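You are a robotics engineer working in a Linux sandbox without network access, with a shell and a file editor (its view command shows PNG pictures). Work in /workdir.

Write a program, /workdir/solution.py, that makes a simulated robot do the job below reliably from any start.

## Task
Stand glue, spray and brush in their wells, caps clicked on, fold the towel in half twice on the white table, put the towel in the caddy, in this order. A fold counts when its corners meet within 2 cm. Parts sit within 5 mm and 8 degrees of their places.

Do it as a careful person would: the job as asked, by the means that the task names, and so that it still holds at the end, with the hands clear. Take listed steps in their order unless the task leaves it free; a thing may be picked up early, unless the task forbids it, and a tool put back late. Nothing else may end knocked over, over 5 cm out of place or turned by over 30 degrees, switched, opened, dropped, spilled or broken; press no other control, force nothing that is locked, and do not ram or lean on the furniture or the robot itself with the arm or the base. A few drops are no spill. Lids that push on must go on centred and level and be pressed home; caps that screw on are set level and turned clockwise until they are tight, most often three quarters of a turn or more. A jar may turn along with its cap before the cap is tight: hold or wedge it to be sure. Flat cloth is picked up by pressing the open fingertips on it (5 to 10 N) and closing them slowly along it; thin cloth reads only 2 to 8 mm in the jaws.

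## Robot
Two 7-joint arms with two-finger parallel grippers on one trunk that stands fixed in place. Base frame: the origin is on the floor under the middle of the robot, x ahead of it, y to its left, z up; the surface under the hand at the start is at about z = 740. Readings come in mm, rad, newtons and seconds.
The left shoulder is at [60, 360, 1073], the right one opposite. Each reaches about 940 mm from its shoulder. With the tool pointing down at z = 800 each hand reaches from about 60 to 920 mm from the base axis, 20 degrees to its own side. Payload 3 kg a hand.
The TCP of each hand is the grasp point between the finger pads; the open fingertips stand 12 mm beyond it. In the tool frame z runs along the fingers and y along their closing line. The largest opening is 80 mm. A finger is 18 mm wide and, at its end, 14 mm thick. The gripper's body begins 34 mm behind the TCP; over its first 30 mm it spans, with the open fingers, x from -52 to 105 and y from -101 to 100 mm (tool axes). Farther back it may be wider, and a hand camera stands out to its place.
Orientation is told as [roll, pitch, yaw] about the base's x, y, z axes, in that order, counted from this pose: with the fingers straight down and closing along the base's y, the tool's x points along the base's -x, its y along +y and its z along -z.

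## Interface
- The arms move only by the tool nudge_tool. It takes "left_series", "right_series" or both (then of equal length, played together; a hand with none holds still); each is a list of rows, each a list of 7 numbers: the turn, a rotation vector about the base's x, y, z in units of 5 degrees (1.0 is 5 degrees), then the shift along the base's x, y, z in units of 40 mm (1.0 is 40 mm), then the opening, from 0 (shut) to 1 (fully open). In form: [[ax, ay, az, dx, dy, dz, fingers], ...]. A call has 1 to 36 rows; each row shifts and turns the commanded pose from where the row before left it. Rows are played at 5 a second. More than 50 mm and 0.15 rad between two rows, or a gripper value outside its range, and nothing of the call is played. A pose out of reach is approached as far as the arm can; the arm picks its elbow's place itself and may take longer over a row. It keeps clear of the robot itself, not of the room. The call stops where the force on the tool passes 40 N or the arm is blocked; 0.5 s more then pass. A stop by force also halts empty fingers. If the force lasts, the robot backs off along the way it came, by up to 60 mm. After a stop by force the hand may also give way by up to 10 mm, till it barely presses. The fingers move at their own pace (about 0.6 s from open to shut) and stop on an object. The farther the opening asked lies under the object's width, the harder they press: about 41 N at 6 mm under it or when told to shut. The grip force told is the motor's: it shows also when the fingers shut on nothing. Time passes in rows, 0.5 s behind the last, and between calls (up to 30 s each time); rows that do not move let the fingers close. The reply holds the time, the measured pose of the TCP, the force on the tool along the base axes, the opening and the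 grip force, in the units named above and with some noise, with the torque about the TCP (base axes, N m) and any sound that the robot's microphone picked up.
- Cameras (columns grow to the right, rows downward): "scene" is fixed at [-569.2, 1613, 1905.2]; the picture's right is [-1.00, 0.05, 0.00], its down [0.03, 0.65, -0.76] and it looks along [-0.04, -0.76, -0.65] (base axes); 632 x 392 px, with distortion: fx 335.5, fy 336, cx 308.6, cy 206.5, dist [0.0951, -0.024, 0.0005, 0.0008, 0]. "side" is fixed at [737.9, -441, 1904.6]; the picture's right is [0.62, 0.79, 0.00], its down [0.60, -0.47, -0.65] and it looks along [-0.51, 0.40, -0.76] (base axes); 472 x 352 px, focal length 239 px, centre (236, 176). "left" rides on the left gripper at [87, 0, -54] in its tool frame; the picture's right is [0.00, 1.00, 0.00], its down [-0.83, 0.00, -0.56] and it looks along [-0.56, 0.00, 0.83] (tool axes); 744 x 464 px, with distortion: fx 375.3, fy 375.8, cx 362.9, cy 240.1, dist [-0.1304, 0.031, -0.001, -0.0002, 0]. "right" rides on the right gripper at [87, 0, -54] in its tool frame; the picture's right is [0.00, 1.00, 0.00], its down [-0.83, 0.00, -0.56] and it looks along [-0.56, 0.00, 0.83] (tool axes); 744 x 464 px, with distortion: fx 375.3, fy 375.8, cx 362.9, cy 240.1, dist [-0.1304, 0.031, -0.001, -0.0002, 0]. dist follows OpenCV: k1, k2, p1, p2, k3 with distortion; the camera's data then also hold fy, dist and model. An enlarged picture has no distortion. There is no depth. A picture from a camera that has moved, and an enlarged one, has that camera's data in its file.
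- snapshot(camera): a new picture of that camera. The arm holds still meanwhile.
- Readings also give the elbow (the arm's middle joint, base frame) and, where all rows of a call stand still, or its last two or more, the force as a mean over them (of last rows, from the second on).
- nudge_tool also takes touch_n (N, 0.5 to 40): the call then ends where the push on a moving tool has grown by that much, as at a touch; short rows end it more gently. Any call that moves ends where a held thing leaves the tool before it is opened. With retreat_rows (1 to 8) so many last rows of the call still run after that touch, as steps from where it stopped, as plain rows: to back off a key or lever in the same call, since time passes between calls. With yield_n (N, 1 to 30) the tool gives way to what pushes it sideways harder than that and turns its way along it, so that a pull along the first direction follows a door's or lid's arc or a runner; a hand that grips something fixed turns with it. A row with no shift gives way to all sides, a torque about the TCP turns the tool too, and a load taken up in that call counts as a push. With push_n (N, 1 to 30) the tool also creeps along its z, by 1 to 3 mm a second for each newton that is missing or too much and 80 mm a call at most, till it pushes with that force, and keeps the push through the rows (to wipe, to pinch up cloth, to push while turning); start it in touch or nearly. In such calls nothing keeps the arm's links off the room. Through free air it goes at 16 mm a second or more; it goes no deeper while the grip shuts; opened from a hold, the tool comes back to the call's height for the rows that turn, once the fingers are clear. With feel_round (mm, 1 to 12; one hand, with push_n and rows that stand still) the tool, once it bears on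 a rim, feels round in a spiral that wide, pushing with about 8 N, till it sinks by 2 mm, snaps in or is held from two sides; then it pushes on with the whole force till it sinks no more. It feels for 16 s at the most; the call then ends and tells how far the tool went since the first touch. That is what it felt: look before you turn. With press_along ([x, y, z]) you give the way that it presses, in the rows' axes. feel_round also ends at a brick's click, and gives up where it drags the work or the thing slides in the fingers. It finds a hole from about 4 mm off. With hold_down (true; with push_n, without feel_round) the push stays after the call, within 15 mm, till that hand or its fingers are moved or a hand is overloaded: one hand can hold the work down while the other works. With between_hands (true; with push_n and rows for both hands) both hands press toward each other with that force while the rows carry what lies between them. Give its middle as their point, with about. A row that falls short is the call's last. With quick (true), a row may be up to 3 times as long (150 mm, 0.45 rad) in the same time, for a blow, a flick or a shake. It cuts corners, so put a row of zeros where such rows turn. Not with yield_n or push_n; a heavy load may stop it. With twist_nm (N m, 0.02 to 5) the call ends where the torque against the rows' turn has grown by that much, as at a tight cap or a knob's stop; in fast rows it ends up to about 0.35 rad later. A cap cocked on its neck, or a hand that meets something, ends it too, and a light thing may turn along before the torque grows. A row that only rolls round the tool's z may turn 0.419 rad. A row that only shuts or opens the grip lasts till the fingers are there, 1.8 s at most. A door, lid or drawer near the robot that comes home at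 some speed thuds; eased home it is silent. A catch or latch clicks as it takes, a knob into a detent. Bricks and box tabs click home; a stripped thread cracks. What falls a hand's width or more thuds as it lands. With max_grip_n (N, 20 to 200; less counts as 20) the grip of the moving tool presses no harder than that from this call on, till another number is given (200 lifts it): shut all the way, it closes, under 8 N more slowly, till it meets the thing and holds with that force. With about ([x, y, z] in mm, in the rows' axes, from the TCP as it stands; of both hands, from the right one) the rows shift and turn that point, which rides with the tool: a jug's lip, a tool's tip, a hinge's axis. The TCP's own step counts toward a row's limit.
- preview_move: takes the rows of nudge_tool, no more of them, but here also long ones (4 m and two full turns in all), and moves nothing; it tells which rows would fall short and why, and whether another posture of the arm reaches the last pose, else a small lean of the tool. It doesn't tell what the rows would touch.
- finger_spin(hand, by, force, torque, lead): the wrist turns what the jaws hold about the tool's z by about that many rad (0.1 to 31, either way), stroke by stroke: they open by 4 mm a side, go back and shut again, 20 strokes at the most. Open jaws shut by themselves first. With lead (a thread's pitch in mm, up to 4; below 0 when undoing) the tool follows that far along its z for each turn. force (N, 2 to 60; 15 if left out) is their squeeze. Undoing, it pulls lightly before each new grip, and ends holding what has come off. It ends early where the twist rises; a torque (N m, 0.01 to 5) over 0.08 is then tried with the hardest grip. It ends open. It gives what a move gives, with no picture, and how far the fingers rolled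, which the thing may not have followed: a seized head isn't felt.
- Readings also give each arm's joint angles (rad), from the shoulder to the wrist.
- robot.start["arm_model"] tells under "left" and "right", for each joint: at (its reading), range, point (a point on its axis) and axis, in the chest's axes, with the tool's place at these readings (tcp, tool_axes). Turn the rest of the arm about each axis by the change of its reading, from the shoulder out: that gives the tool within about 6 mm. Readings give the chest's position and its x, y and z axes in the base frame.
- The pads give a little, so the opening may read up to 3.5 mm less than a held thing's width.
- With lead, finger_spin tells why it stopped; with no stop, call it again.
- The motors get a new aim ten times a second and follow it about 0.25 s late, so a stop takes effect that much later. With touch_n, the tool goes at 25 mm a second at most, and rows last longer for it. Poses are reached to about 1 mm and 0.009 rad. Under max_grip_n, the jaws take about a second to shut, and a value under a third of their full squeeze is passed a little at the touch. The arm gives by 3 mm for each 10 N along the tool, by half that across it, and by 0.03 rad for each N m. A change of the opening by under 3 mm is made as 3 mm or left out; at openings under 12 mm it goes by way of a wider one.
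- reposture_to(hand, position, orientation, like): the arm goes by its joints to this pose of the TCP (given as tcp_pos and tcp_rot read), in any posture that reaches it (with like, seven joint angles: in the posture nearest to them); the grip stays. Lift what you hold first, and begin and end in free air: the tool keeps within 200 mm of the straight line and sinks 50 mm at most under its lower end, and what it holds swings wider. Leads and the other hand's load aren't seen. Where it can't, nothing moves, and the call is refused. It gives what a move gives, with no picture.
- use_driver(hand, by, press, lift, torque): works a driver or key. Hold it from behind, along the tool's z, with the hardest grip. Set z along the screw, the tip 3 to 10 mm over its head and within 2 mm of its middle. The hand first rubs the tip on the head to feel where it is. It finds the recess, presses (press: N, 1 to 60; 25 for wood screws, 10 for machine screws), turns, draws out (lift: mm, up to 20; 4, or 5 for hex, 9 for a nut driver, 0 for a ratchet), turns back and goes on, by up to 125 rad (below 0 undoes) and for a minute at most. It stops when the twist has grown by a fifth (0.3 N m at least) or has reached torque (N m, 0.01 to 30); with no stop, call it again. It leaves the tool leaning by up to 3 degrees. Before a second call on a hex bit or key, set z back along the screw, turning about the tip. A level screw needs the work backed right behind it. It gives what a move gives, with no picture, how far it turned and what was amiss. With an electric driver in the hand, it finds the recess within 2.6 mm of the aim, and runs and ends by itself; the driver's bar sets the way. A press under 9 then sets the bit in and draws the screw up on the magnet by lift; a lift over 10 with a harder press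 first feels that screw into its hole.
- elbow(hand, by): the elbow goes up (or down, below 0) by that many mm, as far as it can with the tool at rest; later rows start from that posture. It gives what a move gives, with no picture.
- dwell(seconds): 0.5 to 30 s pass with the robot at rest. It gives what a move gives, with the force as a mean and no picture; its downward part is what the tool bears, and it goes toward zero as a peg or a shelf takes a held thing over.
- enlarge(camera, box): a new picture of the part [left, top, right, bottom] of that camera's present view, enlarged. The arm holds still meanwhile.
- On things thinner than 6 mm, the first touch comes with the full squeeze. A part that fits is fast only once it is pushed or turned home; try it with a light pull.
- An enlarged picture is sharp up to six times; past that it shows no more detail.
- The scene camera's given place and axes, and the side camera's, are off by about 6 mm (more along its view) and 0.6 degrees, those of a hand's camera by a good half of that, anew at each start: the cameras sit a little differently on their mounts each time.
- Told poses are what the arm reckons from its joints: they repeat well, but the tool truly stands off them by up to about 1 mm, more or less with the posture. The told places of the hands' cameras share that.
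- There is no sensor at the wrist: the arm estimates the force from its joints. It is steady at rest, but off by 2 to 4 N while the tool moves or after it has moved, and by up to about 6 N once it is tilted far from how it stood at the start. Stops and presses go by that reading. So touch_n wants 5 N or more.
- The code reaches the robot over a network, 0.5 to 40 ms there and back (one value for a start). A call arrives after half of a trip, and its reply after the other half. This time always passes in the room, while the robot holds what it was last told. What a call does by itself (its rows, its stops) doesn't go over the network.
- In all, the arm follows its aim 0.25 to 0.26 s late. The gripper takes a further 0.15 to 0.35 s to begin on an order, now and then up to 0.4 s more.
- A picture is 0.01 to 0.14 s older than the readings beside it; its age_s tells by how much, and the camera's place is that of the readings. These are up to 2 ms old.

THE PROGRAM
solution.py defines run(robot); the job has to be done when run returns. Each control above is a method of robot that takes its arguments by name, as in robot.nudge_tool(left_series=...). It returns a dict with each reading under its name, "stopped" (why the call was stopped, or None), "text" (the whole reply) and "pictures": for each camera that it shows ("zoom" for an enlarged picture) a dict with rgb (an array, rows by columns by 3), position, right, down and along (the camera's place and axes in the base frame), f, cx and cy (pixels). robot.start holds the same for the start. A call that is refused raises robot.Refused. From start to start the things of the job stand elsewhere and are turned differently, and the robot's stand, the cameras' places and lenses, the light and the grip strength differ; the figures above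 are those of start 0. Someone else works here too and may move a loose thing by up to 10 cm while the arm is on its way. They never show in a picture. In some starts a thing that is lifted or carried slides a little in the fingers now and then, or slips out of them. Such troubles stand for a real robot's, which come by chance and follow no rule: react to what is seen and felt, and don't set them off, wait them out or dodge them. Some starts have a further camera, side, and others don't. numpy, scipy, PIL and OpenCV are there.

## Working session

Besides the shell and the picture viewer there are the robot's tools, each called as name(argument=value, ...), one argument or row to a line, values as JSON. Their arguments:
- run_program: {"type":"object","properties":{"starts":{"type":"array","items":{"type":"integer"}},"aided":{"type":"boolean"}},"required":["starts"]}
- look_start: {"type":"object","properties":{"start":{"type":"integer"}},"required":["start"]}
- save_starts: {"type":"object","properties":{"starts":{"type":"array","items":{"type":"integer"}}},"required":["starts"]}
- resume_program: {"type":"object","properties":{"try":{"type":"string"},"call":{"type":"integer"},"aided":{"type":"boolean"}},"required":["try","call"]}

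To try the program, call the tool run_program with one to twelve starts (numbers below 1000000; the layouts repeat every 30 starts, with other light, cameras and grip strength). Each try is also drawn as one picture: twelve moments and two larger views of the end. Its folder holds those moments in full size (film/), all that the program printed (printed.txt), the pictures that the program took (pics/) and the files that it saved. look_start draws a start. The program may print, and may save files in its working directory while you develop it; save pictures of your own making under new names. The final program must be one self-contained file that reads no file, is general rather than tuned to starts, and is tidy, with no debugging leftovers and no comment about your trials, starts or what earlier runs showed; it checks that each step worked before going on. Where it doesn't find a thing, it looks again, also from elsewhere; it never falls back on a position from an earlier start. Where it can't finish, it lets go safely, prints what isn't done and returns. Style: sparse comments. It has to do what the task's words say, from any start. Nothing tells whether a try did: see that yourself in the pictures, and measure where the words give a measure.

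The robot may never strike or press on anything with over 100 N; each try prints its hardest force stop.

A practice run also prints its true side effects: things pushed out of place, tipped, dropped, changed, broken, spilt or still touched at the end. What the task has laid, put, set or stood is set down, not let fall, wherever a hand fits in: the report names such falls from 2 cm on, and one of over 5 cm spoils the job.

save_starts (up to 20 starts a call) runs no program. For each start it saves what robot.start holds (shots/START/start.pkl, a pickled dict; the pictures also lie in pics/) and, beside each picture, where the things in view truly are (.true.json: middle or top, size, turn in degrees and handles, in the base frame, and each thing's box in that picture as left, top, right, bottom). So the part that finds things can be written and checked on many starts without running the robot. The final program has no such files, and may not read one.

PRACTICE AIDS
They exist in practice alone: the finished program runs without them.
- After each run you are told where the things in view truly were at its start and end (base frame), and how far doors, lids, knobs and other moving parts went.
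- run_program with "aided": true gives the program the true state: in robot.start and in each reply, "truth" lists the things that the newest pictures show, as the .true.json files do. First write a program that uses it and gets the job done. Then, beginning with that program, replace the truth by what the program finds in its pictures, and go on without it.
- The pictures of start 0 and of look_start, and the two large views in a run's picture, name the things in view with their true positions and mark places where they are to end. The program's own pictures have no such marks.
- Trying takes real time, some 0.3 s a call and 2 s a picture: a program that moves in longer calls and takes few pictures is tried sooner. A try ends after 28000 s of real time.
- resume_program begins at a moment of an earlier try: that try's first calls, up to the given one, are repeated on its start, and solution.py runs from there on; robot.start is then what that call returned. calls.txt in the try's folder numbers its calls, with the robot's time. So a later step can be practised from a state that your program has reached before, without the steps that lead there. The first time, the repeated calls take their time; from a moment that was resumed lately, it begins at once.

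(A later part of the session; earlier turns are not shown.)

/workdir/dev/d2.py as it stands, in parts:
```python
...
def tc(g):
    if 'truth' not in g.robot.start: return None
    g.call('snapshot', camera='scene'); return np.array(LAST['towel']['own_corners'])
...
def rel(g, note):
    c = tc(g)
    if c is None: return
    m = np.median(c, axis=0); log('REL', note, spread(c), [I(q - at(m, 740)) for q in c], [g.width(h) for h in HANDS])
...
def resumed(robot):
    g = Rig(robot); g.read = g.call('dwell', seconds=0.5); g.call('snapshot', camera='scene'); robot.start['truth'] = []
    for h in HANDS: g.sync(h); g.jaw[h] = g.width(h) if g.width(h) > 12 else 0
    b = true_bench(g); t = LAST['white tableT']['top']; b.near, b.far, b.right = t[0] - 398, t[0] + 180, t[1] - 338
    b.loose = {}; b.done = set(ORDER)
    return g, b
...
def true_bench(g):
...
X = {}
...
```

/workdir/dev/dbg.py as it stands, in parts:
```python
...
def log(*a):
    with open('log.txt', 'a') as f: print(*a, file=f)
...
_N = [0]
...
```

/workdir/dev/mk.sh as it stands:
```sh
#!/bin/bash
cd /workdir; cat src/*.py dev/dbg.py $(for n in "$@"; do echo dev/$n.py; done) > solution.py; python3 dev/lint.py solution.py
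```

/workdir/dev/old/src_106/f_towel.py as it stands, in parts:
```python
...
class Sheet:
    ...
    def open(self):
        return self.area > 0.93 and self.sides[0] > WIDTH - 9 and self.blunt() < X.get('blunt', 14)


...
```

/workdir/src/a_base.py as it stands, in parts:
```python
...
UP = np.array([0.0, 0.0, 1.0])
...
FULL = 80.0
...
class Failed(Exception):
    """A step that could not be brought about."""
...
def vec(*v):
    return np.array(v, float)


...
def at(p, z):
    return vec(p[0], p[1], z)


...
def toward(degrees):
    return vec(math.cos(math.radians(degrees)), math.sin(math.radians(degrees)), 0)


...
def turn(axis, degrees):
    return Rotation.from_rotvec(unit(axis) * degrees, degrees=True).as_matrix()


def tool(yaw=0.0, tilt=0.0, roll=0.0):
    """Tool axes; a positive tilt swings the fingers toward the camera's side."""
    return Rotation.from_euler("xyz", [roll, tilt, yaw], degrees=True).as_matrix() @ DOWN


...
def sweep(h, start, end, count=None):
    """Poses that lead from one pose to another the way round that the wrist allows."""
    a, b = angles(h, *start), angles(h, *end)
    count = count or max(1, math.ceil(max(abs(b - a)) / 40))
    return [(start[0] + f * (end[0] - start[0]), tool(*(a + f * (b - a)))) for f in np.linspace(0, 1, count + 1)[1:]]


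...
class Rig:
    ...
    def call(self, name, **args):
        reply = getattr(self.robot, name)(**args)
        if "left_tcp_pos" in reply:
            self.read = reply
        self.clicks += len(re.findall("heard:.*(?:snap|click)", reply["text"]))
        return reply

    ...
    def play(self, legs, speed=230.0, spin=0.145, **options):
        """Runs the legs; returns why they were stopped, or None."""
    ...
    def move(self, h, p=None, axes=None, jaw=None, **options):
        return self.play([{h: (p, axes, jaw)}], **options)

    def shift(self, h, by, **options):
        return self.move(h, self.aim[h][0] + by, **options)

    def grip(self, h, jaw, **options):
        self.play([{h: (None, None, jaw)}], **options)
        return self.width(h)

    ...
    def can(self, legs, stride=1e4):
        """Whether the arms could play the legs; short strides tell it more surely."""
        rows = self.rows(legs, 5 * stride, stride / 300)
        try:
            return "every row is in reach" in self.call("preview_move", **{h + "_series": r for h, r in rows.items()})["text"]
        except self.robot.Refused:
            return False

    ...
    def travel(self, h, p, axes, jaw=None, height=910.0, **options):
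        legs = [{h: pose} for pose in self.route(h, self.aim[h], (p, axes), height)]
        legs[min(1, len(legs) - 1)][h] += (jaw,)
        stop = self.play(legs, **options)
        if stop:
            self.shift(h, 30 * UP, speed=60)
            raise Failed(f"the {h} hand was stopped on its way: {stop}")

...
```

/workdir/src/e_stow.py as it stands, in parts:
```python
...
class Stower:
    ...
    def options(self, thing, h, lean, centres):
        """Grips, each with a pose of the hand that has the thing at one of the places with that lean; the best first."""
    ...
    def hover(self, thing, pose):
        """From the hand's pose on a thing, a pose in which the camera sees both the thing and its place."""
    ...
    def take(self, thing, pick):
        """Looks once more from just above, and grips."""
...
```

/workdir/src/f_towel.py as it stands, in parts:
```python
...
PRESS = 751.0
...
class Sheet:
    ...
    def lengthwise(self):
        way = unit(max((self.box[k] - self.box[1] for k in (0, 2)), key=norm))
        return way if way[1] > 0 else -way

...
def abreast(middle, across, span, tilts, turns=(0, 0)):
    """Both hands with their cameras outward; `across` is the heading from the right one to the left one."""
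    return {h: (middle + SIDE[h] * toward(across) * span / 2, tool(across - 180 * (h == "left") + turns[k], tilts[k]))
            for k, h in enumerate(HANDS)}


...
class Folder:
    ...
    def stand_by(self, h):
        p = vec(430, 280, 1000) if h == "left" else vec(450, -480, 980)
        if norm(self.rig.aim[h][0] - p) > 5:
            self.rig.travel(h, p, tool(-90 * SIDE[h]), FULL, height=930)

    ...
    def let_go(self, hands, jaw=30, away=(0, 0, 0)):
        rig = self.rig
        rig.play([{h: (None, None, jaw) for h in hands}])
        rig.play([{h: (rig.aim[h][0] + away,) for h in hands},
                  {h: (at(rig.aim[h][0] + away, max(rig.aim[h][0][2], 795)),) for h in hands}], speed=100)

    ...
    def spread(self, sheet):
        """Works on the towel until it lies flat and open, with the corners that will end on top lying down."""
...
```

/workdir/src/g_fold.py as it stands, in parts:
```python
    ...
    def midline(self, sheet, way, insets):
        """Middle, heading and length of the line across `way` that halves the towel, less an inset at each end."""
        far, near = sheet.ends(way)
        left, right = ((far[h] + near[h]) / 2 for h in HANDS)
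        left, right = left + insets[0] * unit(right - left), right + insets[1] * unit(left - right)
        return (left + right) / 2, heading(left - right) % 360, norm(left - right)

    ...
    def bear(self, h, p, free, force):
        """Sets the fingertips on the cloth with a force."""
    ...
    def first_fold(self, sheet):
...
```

```bash
cd /workdir; for d in runs/10[2-6]_* runs/10[89]_* runs/11[0-2]_*; do echo "== $d $(grep -h -o -E '^def (tent_fold|pulled_fold|trial)|one = lambda' $d/*.py 2>/dev/null | head -1)"; grep -E "^(TRIAL|STRIP |TAKE|REL (PACKET|hang|laid))" $d/log.txt | cut -c1-150 | head -26; done; ls runs/110_*
```

```text
== runs/102_start22 def trial
TRIAL t(-4,-22)
TAKE shut [[-2, 18, 7], [-2, 19, 1], [1, 21, 3], [0, 21, 1]] [3.0, 4.6] [9, 1]
TAKE up g18 [[0, 20, 8], [0, 19, 1], [-4, 40, 2], [-2, 26, 1]] [2.7, 4.6] [-1, 1]
TRIAL base
TAKE shut [[0, 14, 7], [1, 13, 1], [2, 12, 3], [2, 16, 1]] [11.0, 4.6] [8, 0]
TAKE up g19 [[-2, 24, 7], [0, 20, 1], [3, 11, 3], [3, 14, 1]] [3.8, 4.6] [-2, 0]
TRIAL il28t(-20,-20)
TAKE shut [[-1, 19, 6], [0, 19, 1], [0, 16, 3], [0, 20, 1]] [3.8, 4.2] [10, 0]
TAKE up g19 [[3, 19, 8], [4, 18, 1], [2, 14, 3], [3, 18, 1]] [3.8, 4.2] [1, 0]
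TRIAL jl50
TAKE shut [[-9, 23, 7], [-5, 21, 1], [-5, 30, 3], [-4, 29, 1]] [4.2, 4.2] [9, 0]
TAKE up g20 [[-11, 27, 8], [-7, 24, 1], [-2, 28, 3], [0, 27, 1]] [4.2, 4.2] [-1, -1]
TRIAL F20
TAKE shut [[-9, 23, 7], [-5, 19, 1], [-2, 19, 3], [-5, 24, 1]] [4.6, 4.2] [17, 1]
TAKE up g18 [[-19, 33, 8], [-9, 20, 1], [-2, 17, 3], [-4, 22, 1]] [4.6, 4.2] [-2, -1]
TRIAL re16
TAKE shut [[3, 11, 9], [-2, 15, 1], [1, 19, 3], [-1, 21, 1]] [10.3, 4.6] [14, 0]
TAKE up g17 [[1, 12, 9], [-4, 16, 1], [-4, 30, 3], [-5, 32, 1]] [3.8, 4.6] [-2, -2]
TRIAL il9
TAKE shut [[-5, 16, 8], [3, 12, 1], [11, -4, 3], [11, -2, 1]] [3.4, 10.6] [14, 0]
TAKE up g21 [[-4, 16, 9], [3, 11, 1], [10, -1, 3], [9, 2, 1]] [3.4, 10.6] [0, -1]
TRIAL base
TAKE shut [[-4, 17, 9], [-1, 14, 1], [0, 13, 3], [-2, 16, 1]] [3.8, 11.0] [10, -1]
TAKE up g20 [[-6, 20, 10], [-1, 14, 1], [-1, 14, 3], [-2, 17, 1]] [3.8, 11.0] [1, -1]
== runs/103_start22 
REL hang spread 316 / 316 [[-19, -152, 37], [2, -152, 41], [4, 162, 36], [-2, 152, 39]] [2.3, 2.3]
REL laid spread 319 / 319 [[4, -154, 9], [0, -156, 1], [-2, 164, 1], [0, 154, 3]] [2.3, 2.3]
STRIP top-bottom [[2, -9, 2], [3, 1, 8]]
STRIP at call 25
TAKE crease [[-1, 17, 6], [0, 17, 1], [0, 21, 3], [0, 22, 1]] [3.4, 4.6] [15, -1]
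TAKE bite [[-6, 24, 8], [-6, 25, 1], [3, 18, 3], [5, 16, 1]] [3.4, 4.6] [18, -1]
TAKE up [[-5, 23, 8], [-5, 25, 1], [5, 16, 3], [7, 14, 1]] [3.0, 4.6] [0, -2]
TAKE crease [[-4, 20, 7], [-4, 21, 1], [5, 16, 3], [7, 14, 1]] [3.0, 4.6] [0, -1]
TAKE bite [[-8, 26, 8], [-9, 29, 1], [-9, 36, 3], [-8, 33, 1]] [12.5, 4.6] [15, -1]
TAKE up [[-7, 26, 9], [-8, 30, 1], [-6, 31, 3], [-5, 28, 1]] [12.2, 4.6] [-1, -1]
REL hang spread 26 / 41 [[-4, -22, 45], [10, 2, 25], [4, 0, 22], [-12, 0, 59]] [3.8, 4.6]
REL laid spread 44 / 45 [[10, 4, 13], [-12, -12, 2], [-10, -4, 1], [26, 12, 5]] [3.4, 4.6]
REL PACKET spread 44 / 45 [[10, 3, 12], [-11, -11, 2], [-10, -3, 1], [27, 12, 5]] [29.6, 30.4]
== runs/104_start17 
REL hang spread 315 / 315 [[14, 156, 37], [-8, -154, 39], [-40, -154, 38], [8, 154, 41]] [2.5, 2.5]
REL laid spread 318 / 318 [[0, 160, 1], [-2, -155, 1], [0, -158, 3], [2, 155, 3]] [2.5, 2.5]
STRIP top-bottom [[2, -5, 2], [2, -3, 2]]
STRIP at call 25
TAKE crease [[1, 14, 3], [9, 4, 1], [5, 27, 4], [10, 16, 1]] [2.5, 4.2] [14, -2]
TAKE bite [[0, 16, 3], [5, 10, 1], [0, 28, 3], [1, 25, 1]] [2.5, 4.2] [15, -2]
TAKE up [[-1, 16, 3], [4, 10, 1], [9, 21, 3], [10, 18, 1]] [2.5, 4.2] [-2, -4]
TAKE crease [[0, 13, 3], [6, 7, 1], [9, 20, 3], [10, 17, 1]] [2.5, 4.2] [3, 0]
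TAKE bite [[0, 15, 3], [4, 11, 1], [-1, 30, 3], [-1, 27, 1]] [4.2, 4.2] [12, 0]
TAKE up [[-3, 19, 3], [1, 15, 1], [4, 26, 3], [5, 23, 1]] [4.2, 4.5] [-1, -2]
REL hang spread 25 / 26 [[-2, 1, 22], [2, -1, 24], [-3, -19, 28], [2, 6, 30]] [4.2, 4.5]
REL laid spread 8 / 9 [[0, 0, 5], [-2, -4, 6], [0, 0, 8], [6, 0, 2]] [4.2, 4.2]
REL PACKET spread 11 / 12 [[0, 0, 4], [-1, -4, 5], [0, 0, 7], [10, 0, 2]] [29.7, 30.2]
== runs/105_start21 
REL hang spread 316 / 316 [[12, 161, 37], [-15, -154, 36], [-12, -152, 35], [37, 152, 40]] [2.2, 2.2]
REL laid spread 318 / 318 [[2, 160, 3], [0, -158, 2], [0, -157, 1], [0, 157, 1]] [2.2, 2.2]
STRIP top-bottom [[3, 3, 2], [1, -1, 1]]
STRIP at call 25
TAKE crease [[1, 20, 2], [1, 20, 1], [-2, 21, 2], [-2, 20, 1]] [4.3, 4.3] [16, -2]
TAKE bite [[0, 20, 2], [0, 21, 1], [-1, 20, 3], [0, 19, 1]] [5.6, 4.3] [19, -2]
TAKE up [[-1, 23, 2], [-1, 24, 1], [5, 15, 3], [5, 14, 1]] [5.6, 4.3] [1, -1]
REL hang spread 33 / 33 [[2, 28, 36], [-2, -6, 35], [-2, -2, 33], [4, 2, 35]] [5.6, 4.3]
REL laid spread 23 / 25 [[20, 0, -72], [-2, 7, -62], [-1, 0, -69], [1, -1, -69]] [5.3, 4.3]
REL PACKET spread 161 / 161 [[121, 74, -739], [-19, 8, -738], [-18, -8, -739], [18, -28, -739]] [30.4, 30.1]
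== runs/106_start22 
TAKE bite [[7, 15, 9], [7, 16, 1], [4, 25, 3], [3, 25, 1]] [4.6, 4.2] [12, 1]
TAKE up [[7, 16, 9], [6, 16, 1], [2, 29, 3], [2, 28, 1]] [4.2, 4.2] [0, 0]
REL hang spread 25 / 26 [[-22, 1, 41], [-1, -4, 29], [1, 1, 28], [3, -1, 41]] [3.8, 4.2]
REL laid spread 30 / 30 [[2, 2, 13], [-6, -2, 2], [-2, 6, 1], [20, -16, 1]] [4.2, 4.2]
REL PACKET spread 30 / 30 [[2, 2, 13], [-6, -2, 2], [-2, 6, 1], [20, -14, 1]] [30.0, 30.0]
== runs/108_start22 def tent_fold
TAKE tent [[1, 21, 9], [0, 21, 1], [1, 21, 3], [0, 21, 1]] [40.3, 40.3] [9, 9]
TAKE risen [[0, 20, 9], [-1, 20, 1], [1, 19, 3], [0, 20, 1]] [40.7, 40.3] [0, 0]
TAKE shut [[2, 30, 8], [8, 18, 1], [9, 26, 2], [13, 20, 1]] [3.4, 3.4] [0, 1]
TAKE up [[0, 39, 10], [7, 24, 1], [9, 34, 2], [13, 28, 1]] [3.4, 3.4] [-2, -1]
REL hang spread 26 / 34 [[-20, 12, 50], [0, -1, 26], [0, -4, 27], [4, 1, 49]] [3.4, 3.4]
REL laid spread 26 / 26 [[8, 4, 13], [-14, -5, 1], [-8, -3, 1], [12, 3, 1]] [3.8, 4.9]
REL PACKET spread 25 / 26 [[7, 7, 13], [-13, -5, 1], [-7, -3, 1], [11, 3, 1]] [29.6, 29.6]
== runs/109_start22 
== runs/110_start22 one = lambda
TAKE shut [[1, 21, 12], [1, 11, 1], [3, 16, 3], [2, 8, 1]] [79.8, 2.3] [-1, 12]
TAKE up [[1, 18, 12], [1, 8, 1], [3, 16, 3], [3, 8, 1]] [79.8, 2.3] [-1, -1]
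TAKE up2 [[-9, 50, 10], [5, 11, 1], [-1, 48, 3], [9, 11, 1]] [79.8, 2.3] [-1, -2]
REL hang spread 185 / 185 [[-30, -9, 36], [24, -87, 1], [24, 98, 1], [-24, 9, 32]] [79.8, 2.3]
REL hang spread 171 / 171 [[-10, 12, 41], [-40, -126, 1], [80, -4, 1], [10, 4, 33]] [79.8, 2.3]
REL laid spread 177 / 177 [[46, 78, 4], [-42, -76, 2], [-58, -60, 4], [42, 60, 1]] [79.8, 2.3]
REL PACKET spread 178 / 178 [[44, 79, 3], [-42, -76, 2], [-58, -60, 4], [42, 60, 1]] [79.8, 30.0]
== runs/111_start22 def pulled_fold
TAKE cone [[23, 15, 9], [22, 15, 1], [27, 13, 3], [28, 13, 1]] [49.8, 4.6] [-2, -1]
TAKE down [[22, 21, 9], [22, 19, 1], [26, 17, 3], [27, 16, 1]] [49.8, 4.6] [-1, -1]
TAKE shut [[11, 49, 10], [13, 45, 1], [15, 50, 3], [17, 46, 1]] [3.4, 4.6] [1, -1]
TAKE up [[-4, 77, 3], [-1, 76, 1], [12, 73, 3], [13, 69, 1]] [3.4, 4.6] [-4, 3]
REL hang spread 35 / 38 [[-10, 5, 68], [-14, -16, 53], [10, 8, 51], [18, -5, 69]] [3.4, 4.6]
REL laid spread 64 / 64 [[6, 10, 7], [-13, -8, 3], [-6, 8, 1], [14, -52, 4]] [3.4, 4.6]
REL PACKET spread 68 / 68 [[6, 9, 7], [-14, -9, 2], [-6, 9, 1], [18, -55, 4]] [29.6, 30.4]
== runs/112_start11 
calls.txt
film
film.png
log.txt
pics
printed.txt
solution.py
top_01.jpg
top_02.jpg
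```

```bash
cd /workdir; cat dev/hf.py; for d in runs/115_* runs/113_* runs/107_*; do echo "$d $(grep -m1 STOWED $d/log.txt | cut -d' ' -f5) $(grep -m1 '^FLAT' $d/log.txt | cut -d' ' -f4,5) $(grep -m1 '^STRIP top' $d/log.txt | cut -c18-) $(grep -m1 '^FOLDED 1' $d/log.txt | cut -d' ' -f5)"; done; cat src/d_bench.py
```

```text
def cl(g, note):
    c = tc(g)
    if c is None: return
    log('C', note, [I(q) for q in c], spread(c), 'L', I(g.pos('left')), 'R', I(g.pos('right')), [g.width(h) for h in HANDS]); return c
def pics(g, note, hands=HANDS):
    for h in hands:
        v = g.look(h); cv2.imwrite('pic_%03d_%s_%s.png' % (_N[0], note, h), v.rgb[..., ::-1])
def zoomat(g, p, note, cam='scene', r=45):
    v = View(g.call('snapshot', camera=cam)['pictures'][cam]); u = v.project(p)
    z = g.call('enlarge', camera=cam, box=[int(u[0] - r), int(u[1] - .62 * r), int(u[0] + r), int(u[1] + .62 * r)])['pictures']['zoom']['rgb']; cv2.imwrite('pic_%03d_%s_zoom.png' % (_N[0], note), z[..., ::-1])
def variant(options):
    k = int(open('/workdir/dev/counter').read()); open('/workdir/dev/counter', 'w').write(str(k + 1)); log('VAR', k, options[k % len(options)]); return options[k % len(options)]
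def rel(g, note):
    c = tc(g); m = np.median(c, axis=0); log('REL', note, spread(c), [I(q - at(m, 740)) for q in c], [g.width(h) for h in HANDS])
def rel(g, note):
    c = tc(g)
    if c is None: return
    m = np.median(c, axis=0); log('REL', note, spread(c), [I(q - at(m, 740)) for q in c], [g.width(h) for h in HANDS])
def pairlog(g, c0, across):
    if c0 is None: return
    c = tc(g); a = toward(across); w = toward(across - 90); o = sorted(range(4), key=lambda k: -c0[k] @ a)
    log('STRIP top-bottom', [I(c[max(p, key=lambda k: c[k][2])] - c[min(p, key=lambda k: c[k][2])]) for p in (o[:2], o[2:])])
X.update(jaw1=44, open=30, away=10, lay2=(720, -1),
         path1=[(40, 895, 0), (100, 860, 0), (180, 800, 0), (210, 770, 0), (230, 760, 0)],
         path2=[(0, 887, 45), (60, 862, 45), (110, 832, 45), (150, 812, 45), (190, 778, 25), (210, 764, 10)])
X['lay2'] = (680, -1)
def cz(g, note):
    c = tc(g)
    if c is not None: log('C', note, [I(q - (0, 0, 740)) for q in c], 'R', I(g.pos('right')))
    return c
def pairlog(g, c0, across):
    if c0 is None: return
    c = tc(g); o = np.argsort(-c0 @ toward(across)); w = toward(across - 90)
    log('STRIP top-bottom', [I(c[min(p, key=lambda k: c0[k] @ w)] - c[max(p, key=lambda k: c0[k] @ w)]) for p in (o[:2], o[2:])])
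def run(robot):
    try: main(robot)
    except Exception:
        import traceback; log('CRASH', traceback.format_exc()[-400:].replace('\n', ' | '))
def take(g, c0, note):
    if c0 is None: return
    c = tc(g); m = c0[:, 1].mean(); o = sorted(range(4), key=lambda k: (c0[k, 1] > m, -c0[k, 2]))
    log('TAKE', note, [I([c[k, 0] - c0[k, 0], (c[k, 1] - c0[k, 1]) * np.sign(m - c0[k, 1]), c[k, 2] - 740]) for k in o], [g.width(h) for h in HANDS], [round(g.force(h)[2]) for h in HANDS])
def zj(g, note, h='left'):
    z = g.call('enlarge', camera=h, box=[303, 290, 423, 440])['pictures']['zoom']['rgb']; cv2.imwrite('pic_%03d_%s.png' % (_N[0], note), np.clip(255 * (z[..., ::-1] / 200.) ** 0.6, 0, 255).astype(np.uint8))
X.update(F2=15, il=21)
X.update(F2=12, il=38, lift=18, pre=0, lean=(-19, -19), cost=dict(corner=0, side=100, front=100, curve=200))
runs/115_start54 182.2 292 418.8 [[-2, 4, 1], [3, 2, 2]] 313
runs/115_start55 199.6 261 342.3 [[-1, -3, 11], [1, 2, 2]] 282
runs/115_start56 190.1 252 326.7 [[1, 1, 11], [12, 8, 12]] 271
runs/115_start57 181.4 224 271.6 [[0, -4, 4], [2, 1, 2]] 243
runs/115_start58 178.4 223 276.4 [[4, -2, 13], [0, 1, 4]] 242
runs/115_start59 184.3 229 282.6 [[-1, -3, 6], [3, 0, 5]] 248
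runs/115_start60 178.0 247 307.0 [[2, -4, 2], [2, 0, 2]] 268
runs/115_start61 182.6 241 307.9 [[1, -1, 2], [1, 1, 2]] 262
runs/115_start62 189.5 395 616.1 [[0, 2, 1], [5, 7, 13]] 416
runs/115_start63 241.4 325 430.4 [[1, 2, 11], [5, 1, 2]] 346
runs/115_start64 201.1 291 413.1 [[4, -15, 9], [2, -3, 2]] 310
runs/115_start65 203.8 253 297.3 [[3, -8, 11], [2, -3, 2]] 274
runs/113_start42 449.5 520 657.0 [[-1, -1, 2], [4, -1, 5]] 539
runs/113_start43    
runs/113_start44 328.2 372 454.4 [[1, -6, 2], [2, -4, 6]] 393
runs/113_start45 182.1 245 322.4 [[1, -14, -1], [3, -4, 9]] 266
runs/113_start46 213.7 563 928.4 [[16, -20, 13], [3, -5, 0]] 582
runs/113_start47    
runs/113_start48    
runs/113_start49 184.2 308 443.5 [[0, 3, 1], [3, 0, 1]] 327
runs/113_start50 196.0 228 287.0 [[1, 3, 1], [6, 7, 5]] 247
runs/113_start51 190.8 226 288.2 [[-1, -1, 1], [2, 4, 2]] 245
runs/113_start52 180.3 241 306.1 [[-1, -3, 1], [2, -2, 2]] 260
runs/113_start53 199.9 255 306.7 [[2, 2, 2], [6, 6, 3]] 276
runs/107_start30 197.2 260 327.8 [[3, -5, 4], [-2, -2, 5]] 279
runs/107_start31 179.6 237 305.5 [[0, -4, 6], [1, -1, 1]] 256
runs/107_start32    
runs/107_start33 184.0 244 304.1 [[0, 3, 5], [0, -2, 2]] 263
runs/107_start34 208.8 310 474.8 [[12, -15, 22], [-1, -2, 4]] 329
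runs/107_start35    
runs/107_start36 176.8 322 463.7 [[1, -9, 9], [3, -8, 2]] 341
runs/107_start37 520.2   
runs/107_start38 281.9 476 704.3 [[1, 4, 4], [17, 11, 14]] 495
runs/107_start39 206.2 253 339.7 [[1, 0, 9], [8, 12, 6]] 272
runs/107_start40 176.2 219 253.9 [[1, -9, 3], [2, 1, 2]] 238
runs/107_start41 344.0 437 679.2 [[10, -8, 21], [2, -6, 1]] 456


# ---------------------------------------------------------------- the table and what is on it

ORDER = ("glue", "spray", "brush", "glue cap", "spray cap")
DEPTH = 580.0  # of the strip of table that is used


@functools.cache
def hand_points(opening):
    """Points on the skin of the fingers, gripper, camera and wrist, in the tool's axes."""
    near = opening / 2
    boxes = [(-32, 32, -101, 101, -105, -34), (-53, -30, -19, 19, -82, -43), (30, 105, -22, 22, -80, -40),
             (-50, 50, -50, 50, -260, -105)]
    for s in (-1, 1):
        boxes += [(-9, 9, s * near, s * (near + 14), -10, TIP), (-11, 11, s * near, s * (near + 27), -34, -10)]
    points = []
    for box in boxes:
        lines = [np.linspace(a, b, 2 + int(abs(b - a) / 14)) for a, b in zip(box[::2], box[1::2])]
        grid = np.stack(np.meshgrid(*lines, indexing="ij"), -1)
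        skin = np.ones(grid.shape[:3], bool)
        skin[1:-1, 1:-1, 1:-1] = False
        points.append(grid[skin])
    return np.vstack(points)


def table_limits(view):
    """The table's near edge and where other things begin on its far and right sides, or None."""
    light = cv2.GaussianBlur(np.log(view.image.mean(2) + 0.05), (0, 0), 1.2)
    smooth = cv2.erode(((np.hypot(*np.gradient(light)) < 0.025) & view.tones["white"] & view.open).astype(np.uint8), None)
    chart = Chart(view.eye[:2] - (350, 600), view.eye[:2] + (550, 300), 4.0)
    level = chart.points(TABLE)
    found = blobs(cv2.morphologyEx(view.sample(smooth, level), cv2.MORPH_OPEN, np.ones((3, 3))), 10000)
    if not found:
        return None
    bare = found[0]
    ahead = np.where(bare, chart.x, np.nan)[:, (abs(chart.y[0] - view.eye[1]) < 80) & bare.any(0)]
    near, far = np.median(np.nanmin(ahead, 0)) - 5, np.median(np.nanmax(ahead, 0)) + 5
    towel = ndimage.binary_dilation(view.sample(view.tones["orange"].astype(np.uint8), level), iterations=8)
    unseen = ndimage.binary_dilation(view.sample(view.open.astype(np.uint8), level) == 0, iterations=4)
    taken = ndimage.binary_opening(~bare & ~towel & ~unseen, iterations=3) & (abs(chart.x - near - 220) < 180)
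    right = chart.y[taken & (chart.y < view.eye[1] - 120)].max(initial=chart.y.min())
    return (near, min(far, near + DEPTH), right) if far - near > 450 else None


class Bench:
    """What is known of the table, the caddy and its things."""

    def __init__(self, rig):
        self.rig, self.caddy = rig, None
        self.near = self.far = self.right = None
        self.done, self.loose = set(), {}

    def standing(self):
        return {name: stowed(name, self.caddy, name + " cap" in self.done) for name in WELLS if name in self.done}

    def things(self, but=None):
        return [thing for name, thing in (self.standing() | self.loose).items() if name != but]

    def headroom(self, points, things, margin=3.0):
        """How far the points stay above whatever is under them."""
        under = np.maximum.reduce([self.caddy.level(points, margin), 825 * (points[:, 1] < self.right + margin),
                                   np.minimum(TABLE + 1.4 * (points[:, 0] + margin - self.far), 1015)])
        low = points[:, 2] < 900
        if things and low.any():
            discs = np.vstack([thing.discs() for thing in things])
            over = np.linalg.norm(points[low, None, :2] - discs[:, :2], axis=2) < discs[:, 3] + margin + 5
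            under[low] = np.maximum(under[low], (over * discs[:, 2]).max(1))
        return float((points[:, 2] - under).min())

    def room(self, pose, opening, things, margin=3.0):
        return self.headroom(pose[0] + hand_points(opening) @ pose[1].T, things, margin)

    def overlook(self, h, p, height, yaw):
        """A picture from straight above a place."""
        axes = tool(yaw, 25)
        self.rig.travel(h, at(p, TABLE + height) - axes @ LENS, axes, FULL, height=880)
        return self.rig.look(h)

    def measure_table(self):
        for x, y in ((490, -230), (450, -300), (560, -150)):
            limits = table_limits(self.overlook("right", (x, y), 580, 0))
            if limits:
                self.near, self.far, self.right = limits
                return
        raise Failed("the table was not found")

    def vantages(self, h, target, wishes):
        """Pictures of a place, for each wish (yaw, tilt, distance) from as near that yaw as the arm allows."""
        rig, views, used = self.rig, [], []
        for yaw, tilt, distance in wishes:
            for change in (0, -30, 30, -60, 60, -90, -120, 90):
                axes = tool(SIDE[h] * (yaw + change), tilt)
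                p = target - distance * axes @ vec(-0.45, 0, 0.89) - axes @ LENS
                fresh = all(abs(yaw + change - a) > 50 or tilt != b for a, b in used)
                if fresh and 300 < norm((p - shoulder(h))[:2]) < 760 and rig.reaches(h, rig.route(h, rig.aim[h], (p, axes), 910)):
                    rig.travel(h, p, axes, FULL)
                    views.append(rig.look(h))
                    used.append((yaw + change, tilt))
                    break
        return views

    def seek_caddy(self, h):
        places = [self.caddy.place((0, 30, 0))] if self.caddy else []
        for p in places + [(470, 180), (540, 380), (500, -50), (620, 200), (400, 450), (500, -300)]:
            for view in self.vantages(h, at(p, TABLE), [(0, 28, 500)]):
                caddy = find_caddy(view, self.caddy if self.done else None)
                if caddy:
                    self.caddy = caddy
                    return
        raise Failed("the caddy was not found")

    def measure_caddy(self, h, distance=330, yaw=0):
        """Fixes the caddy's pose from two close pictures, and returns them."""
        for attempt in range(4):
            if attempt or not self.caddy:
                self.seek_caddy(h)
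            wishes = [(yaw - 25 * attempt - more, 0, distance + 15 * attempt) for more in (0, 75)]
            views = self.vantages(h, self.caddy.place((0, 40, BLOCK)), wishes)
            if len(views) > 1 and not (self.done or self.rig.cameras[h].tuned):
                self.rig.cameras[h].tune(views, self.caddy)
            poses = [fit.pose for view in views if (fit := self.caddy.refined(view))]
            if len(poses) >= (1 if attempt else 2) and norm(poses[0][:2] - poses[-1][:2]) < 5 + 3 * attempt:
                self.caddy = Caddy(np.mean(poses, 0))
                return views
        raise Failed("the caddy could not be measured")
```

```bash
cd /workdir; cat > dev/xp.py <<'E'
import fcntl
def variant(options):
    with open('/workdir/dev/counter', 'r+') as f:
        fcntl.flock(f, fcntl.LOCK_EX); k = int(f.read()); f.seek(0); f.write(str(k + 1))
    log('VAR', k, options[k % len(options)]); return options[k % len(options)]
def strip(robot, limit=260):
    g, b = resumed(robot); f = Folder(b)
    b.loose = true_bench(g).loose; b.done = set()
    g.travel("left", vec(430, 280, 1000), tool(-90), FULL, height=930)
    look = f.look
    def limited(*a):
        if g.read['time'] > limit and not X.get('strip'): raise Failed('late')
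        return look(*a)
    f.look = limited
    s = f.spread(f.look()); log('FLAT at call', _N[0], g.read['time'])
    f.first_fold(s); X['strip'] = 1
    s = f.look(420); log('FOLDED 1 at call', _N[0], s.sides.round())
    return g, f, s
def peek(g, note, h='left'):
    cv2.imwrite('pic_%03d_%s.jpg' % (_N[0], note), g.call('snapshot', camera=h)['pictures'][h]['rgb'][..., ::-1])
def run(robot):
    try: main(robot)
    except Exception:
        import traceback; log('CRASH', traceback.format_exc()[-400:].replace('\n', ' | '))
E
cat > dev/e59.py <<'E'
V = [dict(tilt=26, pre=0), dict(tilt=0, pre=0), dict(tilt=26, pre=10), dict(tilt=26, pre='both')]
def main(robot):
    g, f, s = strip(robot); v = variant(V); rig = g; lean = (-19, -19); h = 'right'
    middle, across, span = f.midline(s, s.lengthwise(), (38, 12))
    poses = abreast(at(middle, PRESS + 3), across, span, lean); c = tc(g)
    marks = f.hover(poses if v['pre'] else {h: poses[h]}, 44)
    f.bear(h, *marks[h], 11); rig.grip(h, 0, max_grip_n=20); rig.shift(h, 18 * UP, speed=40); take(g, c, 'right')
    if v['pre']:
        f.bear('left', *marks['left'], 12)
        if v['pre'] == 'both':
            rig.grip('left', 0, max_grip_n=20); take(g, c, 'left')
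            rig.play([abreast(at(middle, 775), across, span, lean)], speed=60); take(g, c, 'up')
            rig.play([abreast(at(middle, 990), across, span, lean)], speed=110); rel(g, 'hang2')
            rig.grip('left', 30); rig.shift('left', 30 * UP + 60 * toward(across))
        else:
            rig.play([{'left': (None, None, v['pre']), 'rows': 8, 'slow': True}, {'left': (), 'rows': 2}]); take(g, c, 'left')
            rig.shift('left', 6 * UP, speed=30); rig.grip('left', 30); rig.shift('left', 60 * UP + 30 * toward(across)); take(g, c, 'off')
        f.stand_by('left')
    p = rig.aim[h][0]; u = toward(across)
    if v['pre'] != 'both':
        rig.play([{h: (at(p + a * u, z), tool(across, -19 + k * (v['tilt'] + 19)))} for a, z, k in ((12, 815, .3), (45, 870, .6), (90, 930, 1), (100, 1000, 1))], speed=100, spin=0.11)
    else: rig.move(h, at(p, 1000), tool(across, v['tilt']), spin=0.1)
    rel(g, 'hang')
    y = -190; E = f.bench.near
    rig.play([{h: q} for q in sweep(h, rig.aim[h], (vec(480, y, 1000), tool(90, v['tilt'])), 4)], speed=130, spin=0.11); rel(g, 'turned')
    rig.travel('left', vec(480, 130, 930), tool(-90, -25), FULL); peek(g, 'hang'); f.stand_by('left')
    end = E + 330
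    path = [(E + 140, 1000, 0.5), (E - 35, 1000, 1), *[(E - 35, 1000, 1)] * 3, (E - 35, 825, 1), (E + 110, 815, 1), (end - 110, 810, 0.9), (end - 62, 795, 0.45), (end - 22, 772, 0.2), (end, 762, 0)]
    legs = [{h: (vec(x, y, z), turn((0, 1, 0), k * 45) @ tool(90, v['tilt'] * min(1, 2.2 * k + (z > 900)) + -10 * (1 - min(1, 2.2 * k + (z > 900)))))} for x, z, k in path]
    log('NOTE can', rig.can(legs, 40))
    log('LAID', rig.play(legs[:8], speed=130, spin=0.11)); rel(g, 'over')
    log('LAID', rig.play(legs[8:], speed=130, spin=0.11)); rel(g, 'laid')
    f.let_go([h], 30, (10, 0, 0)); rel(g, 'PACKET'); f.place = vec(end - 100, y, 0); f.look(420)
E
echo 0 > dev/counter; bash dev/mk.sh d2 xp e59
```

```text
NO ATTR held setter 979
NO ATTR f seek 2276
```

run_program(
  starts=[57,58,59,65,50,51,40,52],
  aided=true,
)

```text
start 57: the program ran to its end; ended at 161 s after 94 calls; force stops 0; side effects: none; picture: runs/116_start57/film.png
truly, at the start (base frame, mm): glue stick middle [562.0, 199.0, 786.0], turned 104.0 degrees; bed spray middle [591.0, 81.0, 792.0], turned 104.0 degrees; nozzle brush middle [691.0, 167.0, 752.0], turned -166.0 degrees; glue cap middle [649.0, 95.0, 757.0], turned 104.0 degrees; spray cap middle [620.0, 214.0, 760.0], turned 104.0 degrees; towel middle [445.0, -292.0, 770.0], its own corners [[398.0, -308.0, 746.0], [449.0, -404.0, 741.0], [388.0, -350.0, 753.0], [472.0, -174.0, 741.0]], 18% lying open; white table top [646.0, -333.0, 740.0], turned -90.0 degrees; caddy top [630.0, 152.0, 744.0], turned 104.0 degrees; caddy middle [601.0, 145.0, 756.0], turned 104.0 degrees; fan carrier middle [636.0, 489.0, 764.0], turned 0.0 degrees
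truly, at the end (base frame, mm): glue stick middle [562.0, 199.0, 786.0], turned 104.0 degrees; bed spray middle [591.0, 81.0, 792.0], turned 104.0 degrees; nozzle brush middle [691.0, 167.0, 752.0], turned -166.0 degrees; glue cap middle [649.0, 95.0, 757.0], turned 104.0 degrees; spray cap middle [620.0, 214.0, 760.0], turned 104.0 degrees; towel middle [497.0, -174.0, 745.0], its own corners [[391.0, -172.0, 745.0], [393.0, -166.0, 745.0], [402.0, -137.0, 750.0], [395.0, -153.0, 741.0]], 27% lying open; white table top [646.0, -333.0, 740.0], turned -90.0 degrees; caddy top [630.0, 152.0, 744.0], turned 104.0 degrees; caddy middle [601.0, 145.0, 756.0], turned 104.0 degrees; fan carrier middle [636.0, 489.0, 764.0], turned 0.0 degrees

start 58: the program ran to its end; ended at 179 s after 103 calls; force stops 0; side effects: none; picture: runs/116_start58/film.png
truly, at the start (base frame, mm): glue stick middle [544.0, 253.0, 786.0], turned 137.0 degrees; bed spray middle [633.0, 170.0, 792.0], turned 137.0 degrees; nozzle brush middle [670.0, 297.0, 752.0], turned -133.0 degrees; glue cap middle [674.0, 214.0, 757.0], turned 137.0 degrees; spray cap middle [585.0, 297.0, 760.0], turned 137.0 degrees; towel middle [518.0, -308.0, 765.0], its own corners [[481.0, -330.0, 741.0], [564.0, -408.0, 741.0], [472.0, -367.0, 788.0], [509.0, -162.0, 741.0]], 24% lying open; white table top [696.0, -283.0, 740.0], turned -90.0 degrees; caddy top [626.0, 251.0, 744.0], turned 137.0 degrees; caddy middle [606.0, 229.0, 756.0], turned 137.0 degrees; fan carrier middle [686.0, 539.0, 764.0], turned 0.0 degrees
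truly, at the end (base frame, mm): glue stick middle [544.0, 253.0, 786.0], turned 137.0 degrees; bed spray middle [633.0, 170.0, 792.0], turned 137.0 degrees; nozzle brush middle [670.0, 297.0, 752.0], turned -133.0 degrees; glue cap middle [674.0, 214.0, 757.0], turned 137.0 degrees; spray cap middle [585.0, 297.0, 760.0], turned 137.0 degrees; towel middle [545.0, -173.0, 745.0], its own corners [[438.0, -170.0, 741.0], [440.0, -163.0, 745.0], [444.0, -138.0, 747.0], [443.0, -155.0, 741.0]], 27% lying open; white table top [696.0, -283.0, 740.0], turned -90.0 degrees; caddy top [626.0, 251.0, 744.0], turned 137.0 degrees; caddy middle [606.0, 229.0, 756.0], turned 137.0 degrees; fan carrier middle [686.0, 539.0, 764.0], turned 0.0 degrees

start 59: the program ran to its end; ended at 268 s after 149 calls; force stops 0; side effects: none; picture: runs/116_start59/film.png
truly, at the start (base frame, mm): glue stick middle [438.0, 171.0, 786.0], turned 155.0 degrees; bed spray middle [549.0, 120.0, 792.0], turned 155.0 degrees; nozzle brush middle [544.0, 252.0, 752.0], turned -115.0 degrees; glue cap middle [574.0, 175.0, 757.0], turned 155.0 degrees; spray cap middle [463.0, 226.0, 760.0], turned 155.0 degrees; towel middle [450.0, -352.0, 766.0], its own corners [[404.0, -378.0, 741.0], [497.0, -454.0, 752.0], [414.0, -400.0, 792.0], [424.0, -220.0, 741.0]], 23% lying open; white table top [646.0, -333.0, 740.0], turned -90.0 degrees; caddy top [517.0, 195.0, 744.0], turned 155.0 degrees; fan carrier middle [636.0, 489.0, 764.0], turned 0.0 degrees; caddy middle [505.0, 168.0, 756.0], turned 155.0 degrees
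truly, at the end (base frame, mm): glue stick middle [438.0, 171.0, 786.0], turned 155.0 degrees; bed spray middle [549.0, 120.0, 792.0], turned 155.0 degrees; nozzle brush middle [544.0, 252.0, 752.0], turned -115.0 degrees; glue cap middle [574.0, 175.0, 757.0], turned 155.0 degrees; spray cap middle [463.0, 226.0, 760.0], turned 155.0 degrees; towel middle [492.0, -165.0, 744.0], its own corners [[386.0, -151.0, 744.0], [394.0, -135.0, 749.0], [394.0, -132.0, 741.0], [390.0, -141.0, 745.0]], 27% lying open; white table top [646.0, -333.0, 740.0], turned -90.0 degrees; caddy top [517.0, 195.0, 744.0], turned 155.0 degrees; caddy middle [505.0, 168.0, 756.0], turned 155.0 degrees; fan carrier middle [636.0, 489.0, 764.0], turned 0.0 degrees

start 65: the program ran to its end; ended at 217 s after 128 calls; force stops 0; side effects: none; picture: runs/116_start65/film.png
truly, at the start (base frame, mm): glue stick middle [456.0, 385.0, 786.0], turned 141.0 degrees; bed spray middle [551.0, 309.0, 792.0], turned 141.0 degrees; nozzle brush middle [579.0, 438.0, 752.0], turned -129.0 degrees; glue cap middle [589.0, 356.0, 757.0], turned 141.0 degrees; spray cap middle [493.0, 432.0, 760.0], turned 141.0 degrees; towel middle [531.0, -126.0, 766.0], its own corners [[486.0, -145.0, 741.0], [560.0, -223.0, 745.0], [467.0, -180.0, 744.0], [519.0, -8.0, 741.0]], 19% lying open; white table top [696.0, -183.0, 740.0], turned -90.0 degrees; caddy top [539.0, 389.0, 744.0], turned 141.0 degrees; caddy middle [520.0, 366.0, 756.0], turned 141.0 degrees; box leaflet middle [985.0, 157.0, 873.0], turned -90.0 degrees; fan carrier middle [686.0, 639.0, 764.0], turned 0.0 degrees; winder leaflet middle [985.0, -293.0, 873.0], turned -90.0 degrees
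truly, at the end (base frame, mm): glue stick middle [456.0, 385.0, 786.0], turned 141.0 degrees; bed spray middle [551.0, 309.0, 792.0], turned 141.0 degrees; nozzle brush middle [579.0, 438.0, 752.0], turned -129.0 degrees; glue cap middle [589.0, 356.0, 757.0], turned 141.0 degrees; spray cap middle [493.0, 432.0, 760.0], turned 141.0 degrees; towel middle [545.0, -174.0, 744.0], its own corners [[444.0, -151.0, 752.0], [443.0, -164.0, 758.0], [440.0, -171.0, 751.0], [456.0, -162.0, 749.0]], 27% lying open; white table top [696.0, -183.0, 740.0], turned -90.0 degrees; caddy top [539.0, 389.0, 744.0], turned 141.0 degrees; caddy middle [520.0, 366.0, 756.0], turned 141.0 degrees

start 50: the program ran to its end; ended at 250 s after 142 calls; force stops 0; side effects: none; picture: runs/116_start50/film.png
truly, at the start (base frame, mm): glue stick middle [365.0, 221.0, 786.0], turned -176.0 degrees; bed spray middle [486.0, 229.0, 792.0], turned -176.0 degrees; nozzle brush middle [420.0, 343.0, 752.0], turned -86.0 degrees; glue cap middle [483.0, 289.0, 757.0], turned -176.0 degrees; spray cap middle [361.0, 281.0, 760.0], turned -176.0 degrees; towel middle [458.0, -222.0, 766.0], its own corners [[405.0, -238.0, 744.0], [479.0, -294.0, 742.0], [405.0, -289.0, 783.0], [476.0, -110.0, 741.0]], 20% lying open; white table top [646.0, -233.0, 740.0], turned -90.0 degrees; caddy top [423.0, 280.0, 744.0], turned -176.0 degrees; caddy middle [425.0, 250.0, 756.0], turned -176.0 degrees; fan carrier middle [636.0, 589.0, 764.0], turned 0.0 degrees; box leaflet middle [935.0, 107.0, 873.0], turned -90.0 degrees
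truly, at the end (base frame, mm): glue stick middle [365.0, 221.0, 786.0], turned -176.0 degrees; bed spray middle [486.0, 229.0, 792.0], turned -176.0 degrees; nozzle brush middle [420.0, 343.0, 752.0], turned -86.0 degrees; glue cap middle [483.0, 289.0, 757.0], turned -176.0 degrees; spray cap middle [361.0, 281.0, 760.0], turned -176.0 degrees; towel middle [503.0, -153.0, 745.0], its own corners [[404.0, -123.0, 744.0], [412.0, -113.0, 745.0], [419.0, -91.0, 741.0], [404.0, -118.0, 744.0]], 26% lying open; white table top [646.0, -233.0, 740.0], turned -90.0 degrees; caddy top [423.0, 280.0, 744.0], turned -176.0 degrees; caddy middle [425.0, 250.0, 756.0], turned -176.0 degrees; fan carrier middle [636.0, 589.0, 764.0], turned 0.0 degrees

start 51: the program ran to its end; ended at 299 s after 175 calls; force stops 0; side effects: none; picture: runs/116_start51/film.png
truly, at the start (base frame, mm): glue stick middle [458.0, 105.0, 786.0], turned -127.0 degrees; bed spray middle [531.0, 203.0, 792.0], turned -127.0 degrees; nozzle brush middle [401.0, 226.0, 752.0], turned -37.0 degrees; glue cap middle [483.0, 239.0, 757.0], turned -127.0 degrees; spray cap middle [410.0, 141.0, 760.0], turned -127.0 degrees; towel middle [437.0, -252.0, 765.0], its own corners [[384.0, -249.0, 747.0], [430.0, -352.0, 750.0], [395.0, -250.0, 803.0], [493.0, -167.0, 741.0]], 21% lying open; white table top [646.0, -233.0, 740.0], turned -90.0 degrees; caddy top [451.0, 188.0, 744.0], turned -127.0 degrees; caddy middle [475.0, 170.0, 756.0], turned -127.0 degrees; fan carrier middle [636.0, 589.0, 764.0], turned 0.0 degrees; winder leaflet middle [935.0, -343.0, 873.0], turned -90.0 degrees
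truly, at the end (base frame, mm): glue stick middle [458.0, 105.0, 786.0], turned -127.0 degrees; bed spray middle [531.0, 203.0, 792.0], turned -127.0 degrees; nozzle brush middle [401.0, 226.0, 752.0], turned -37.0 degrees; glue cap middle [483.0, 239.0, 757.0], turned -127.0 degrees; spray cap middle [410.0, 141.0, 760.0], turned -127.0 degrees; towel middle [477.0, -175.0, 747.0], its own corners [[376.0, -181.0, 742.0], [400.0, -78.0, 751.0], [373.0, -176.0, 765.0], [377.0, -187.0, 741.0]], 30% lying open; white table top [646.0, -233.0, 740.0], turned -90.0 degrees; caddy top [451.0, 188.0, 744.0], turned -127.0 degrees; caddy middle [475.0, 170.0, 756.0], turned -127.0 degrees; fan carrier middle [636.0, 589.0, 764.0], turned 0.0 degrees

start 40: the program ran to its end; ended at 156 s after 95 calls; force stops 0; side effects: none; picture: runs/116_start40/film.png
truly, at the start (base frame, mm): glue stick middle [442.0, 255.0, 786.0], turned 174.0 degrees; bed spray middle [563.0, 241.0, 792.0], turned 174.0 degrees; nozzle brush middle [517.0, 365.0, 752.0], turned -96.0 degrees; glue cap middle [570.0, 301.0, 757.0], turned 174.0 degrees; spray cap middle [448.0, 315.0, 760.0], turned 174.0 degrees; towel middle [415.0, -184.0, 766.0], its own corners [[367.0, -192.0, 743.0], [421.0, -284.0, 741.0], [340.0, -222.0, 761.0], [466.0, -83.0, 741.0]], 18% lying open; white table top [646.0, -183.0, 740.0], turned -90.0 degrees; caddy top [509.0, 303.0, 744.0], turned 174.0 degrees; caddy middle [506.0, 273.0, 756.0], turned 174.0 degrees; fan carrier middle [636.0, 639.0, 764.0], turned 0.0 degrees
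truly, at the end (base frame, mm): glue stick middle [442.0, 255.0, 786.0], turned 174.0 degrees; bed spray middle [563.0, 241.0, 792.0], turned 174.0 degrees; nozzle brush middle [517.0, 365.0, 752.0], turned -96.0 degrees; glue cap middle [570.0, 301.0, 757.0], turned 174.0 degrees; spray cap middle [448.0, 315.0, 760.0], turned 174.0 degrees; towel middle [497.0, -163.0, 746.0], its own corners [[394.0, -137.0, 745.0], [399.0, -134.0, 754.0], [416.0, -94.0, 745.0], [398.0, -138.0, 741.0]], 27% lying open; white table top [646.0, -183.0, 740.0], turned -90.0 degrees; caddy top [509.0, 303.0, 744.0], turned 174.0 degrees; caddy middle [506.0, 273.0, 756.0], turned 174.0 degrees

start 52: the program ran to its end; ended at 182 s after 106 calls; force stops 0; side effects: none; picture: runs/116_start52/film.png
truly, at the start (base frame, mm): glue stick middle [558.0, 316.0, 786.0], turned 84.0 degrees; bed spray middle [546.0, 195.0, 792.0], turned 84.0 degrees; nozzle brush middle [669.0, 242.0, 752.0], turned 174.0 degrees; glue cap middle [605.0, 189.0, 757.0], turned 84.0 degrees; spray cap middle [618.0, 310.0, 760.0], turned 84.0 degrees; towel middle [452.0, -137.0, 764.0], its own corners [[407.0, -148.0, 746.0], [473.0, -218.0, 754.0], [385.0, -176.0, 741.0], [451.0, -22.0, 741.0]], 18% lying open; white table top [646.0, -183.0, 740.0], turned -90.0 degrees; caddy top [607.0, 249.0, 744.0], turned 84.0 degrees; caddy middle [577.0, 252.0, 756.0], turned 84.0 degrees; fan carrier middle [636.0, 639.0, 764.0], turned 0.0 degrees; box leaflet middle [935.0, 157.0, 873.0], turned -90.0 degrees
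truly, at the end (base frame, mm): glue stick middle [558.0, 316.0, 786.0], turned 84.0 degrees; bed spray middle [546.0, 195.0, 792.0], turned 84.0 degrees; nozzle brush middle [669.0, 242.0, 752.0], turned 174.0 degrees; glue cap middle [605.0, 189.0, 757.0], turned 84.0 degrees; spray cap middle [618.0, 310.0, 760.0], turned 84.0 degrees; towel middle [497.0, -172.0, 744.0], its own corners [[389.0, -166.0, 746.0], [392.0, -162.0, 746.0], [399.0, -133.0, 755.0], [394.0, -154.0, 741.0]], 28% lying open; white table top [646.0, -183.0, 740.0], turned -90.0 degrees; caddy top [607.0, 249.0, 744.0], turned 84.0 degrees; caddy middle [577.0, 252.0, 756.0], turned 84.0 degrees
```

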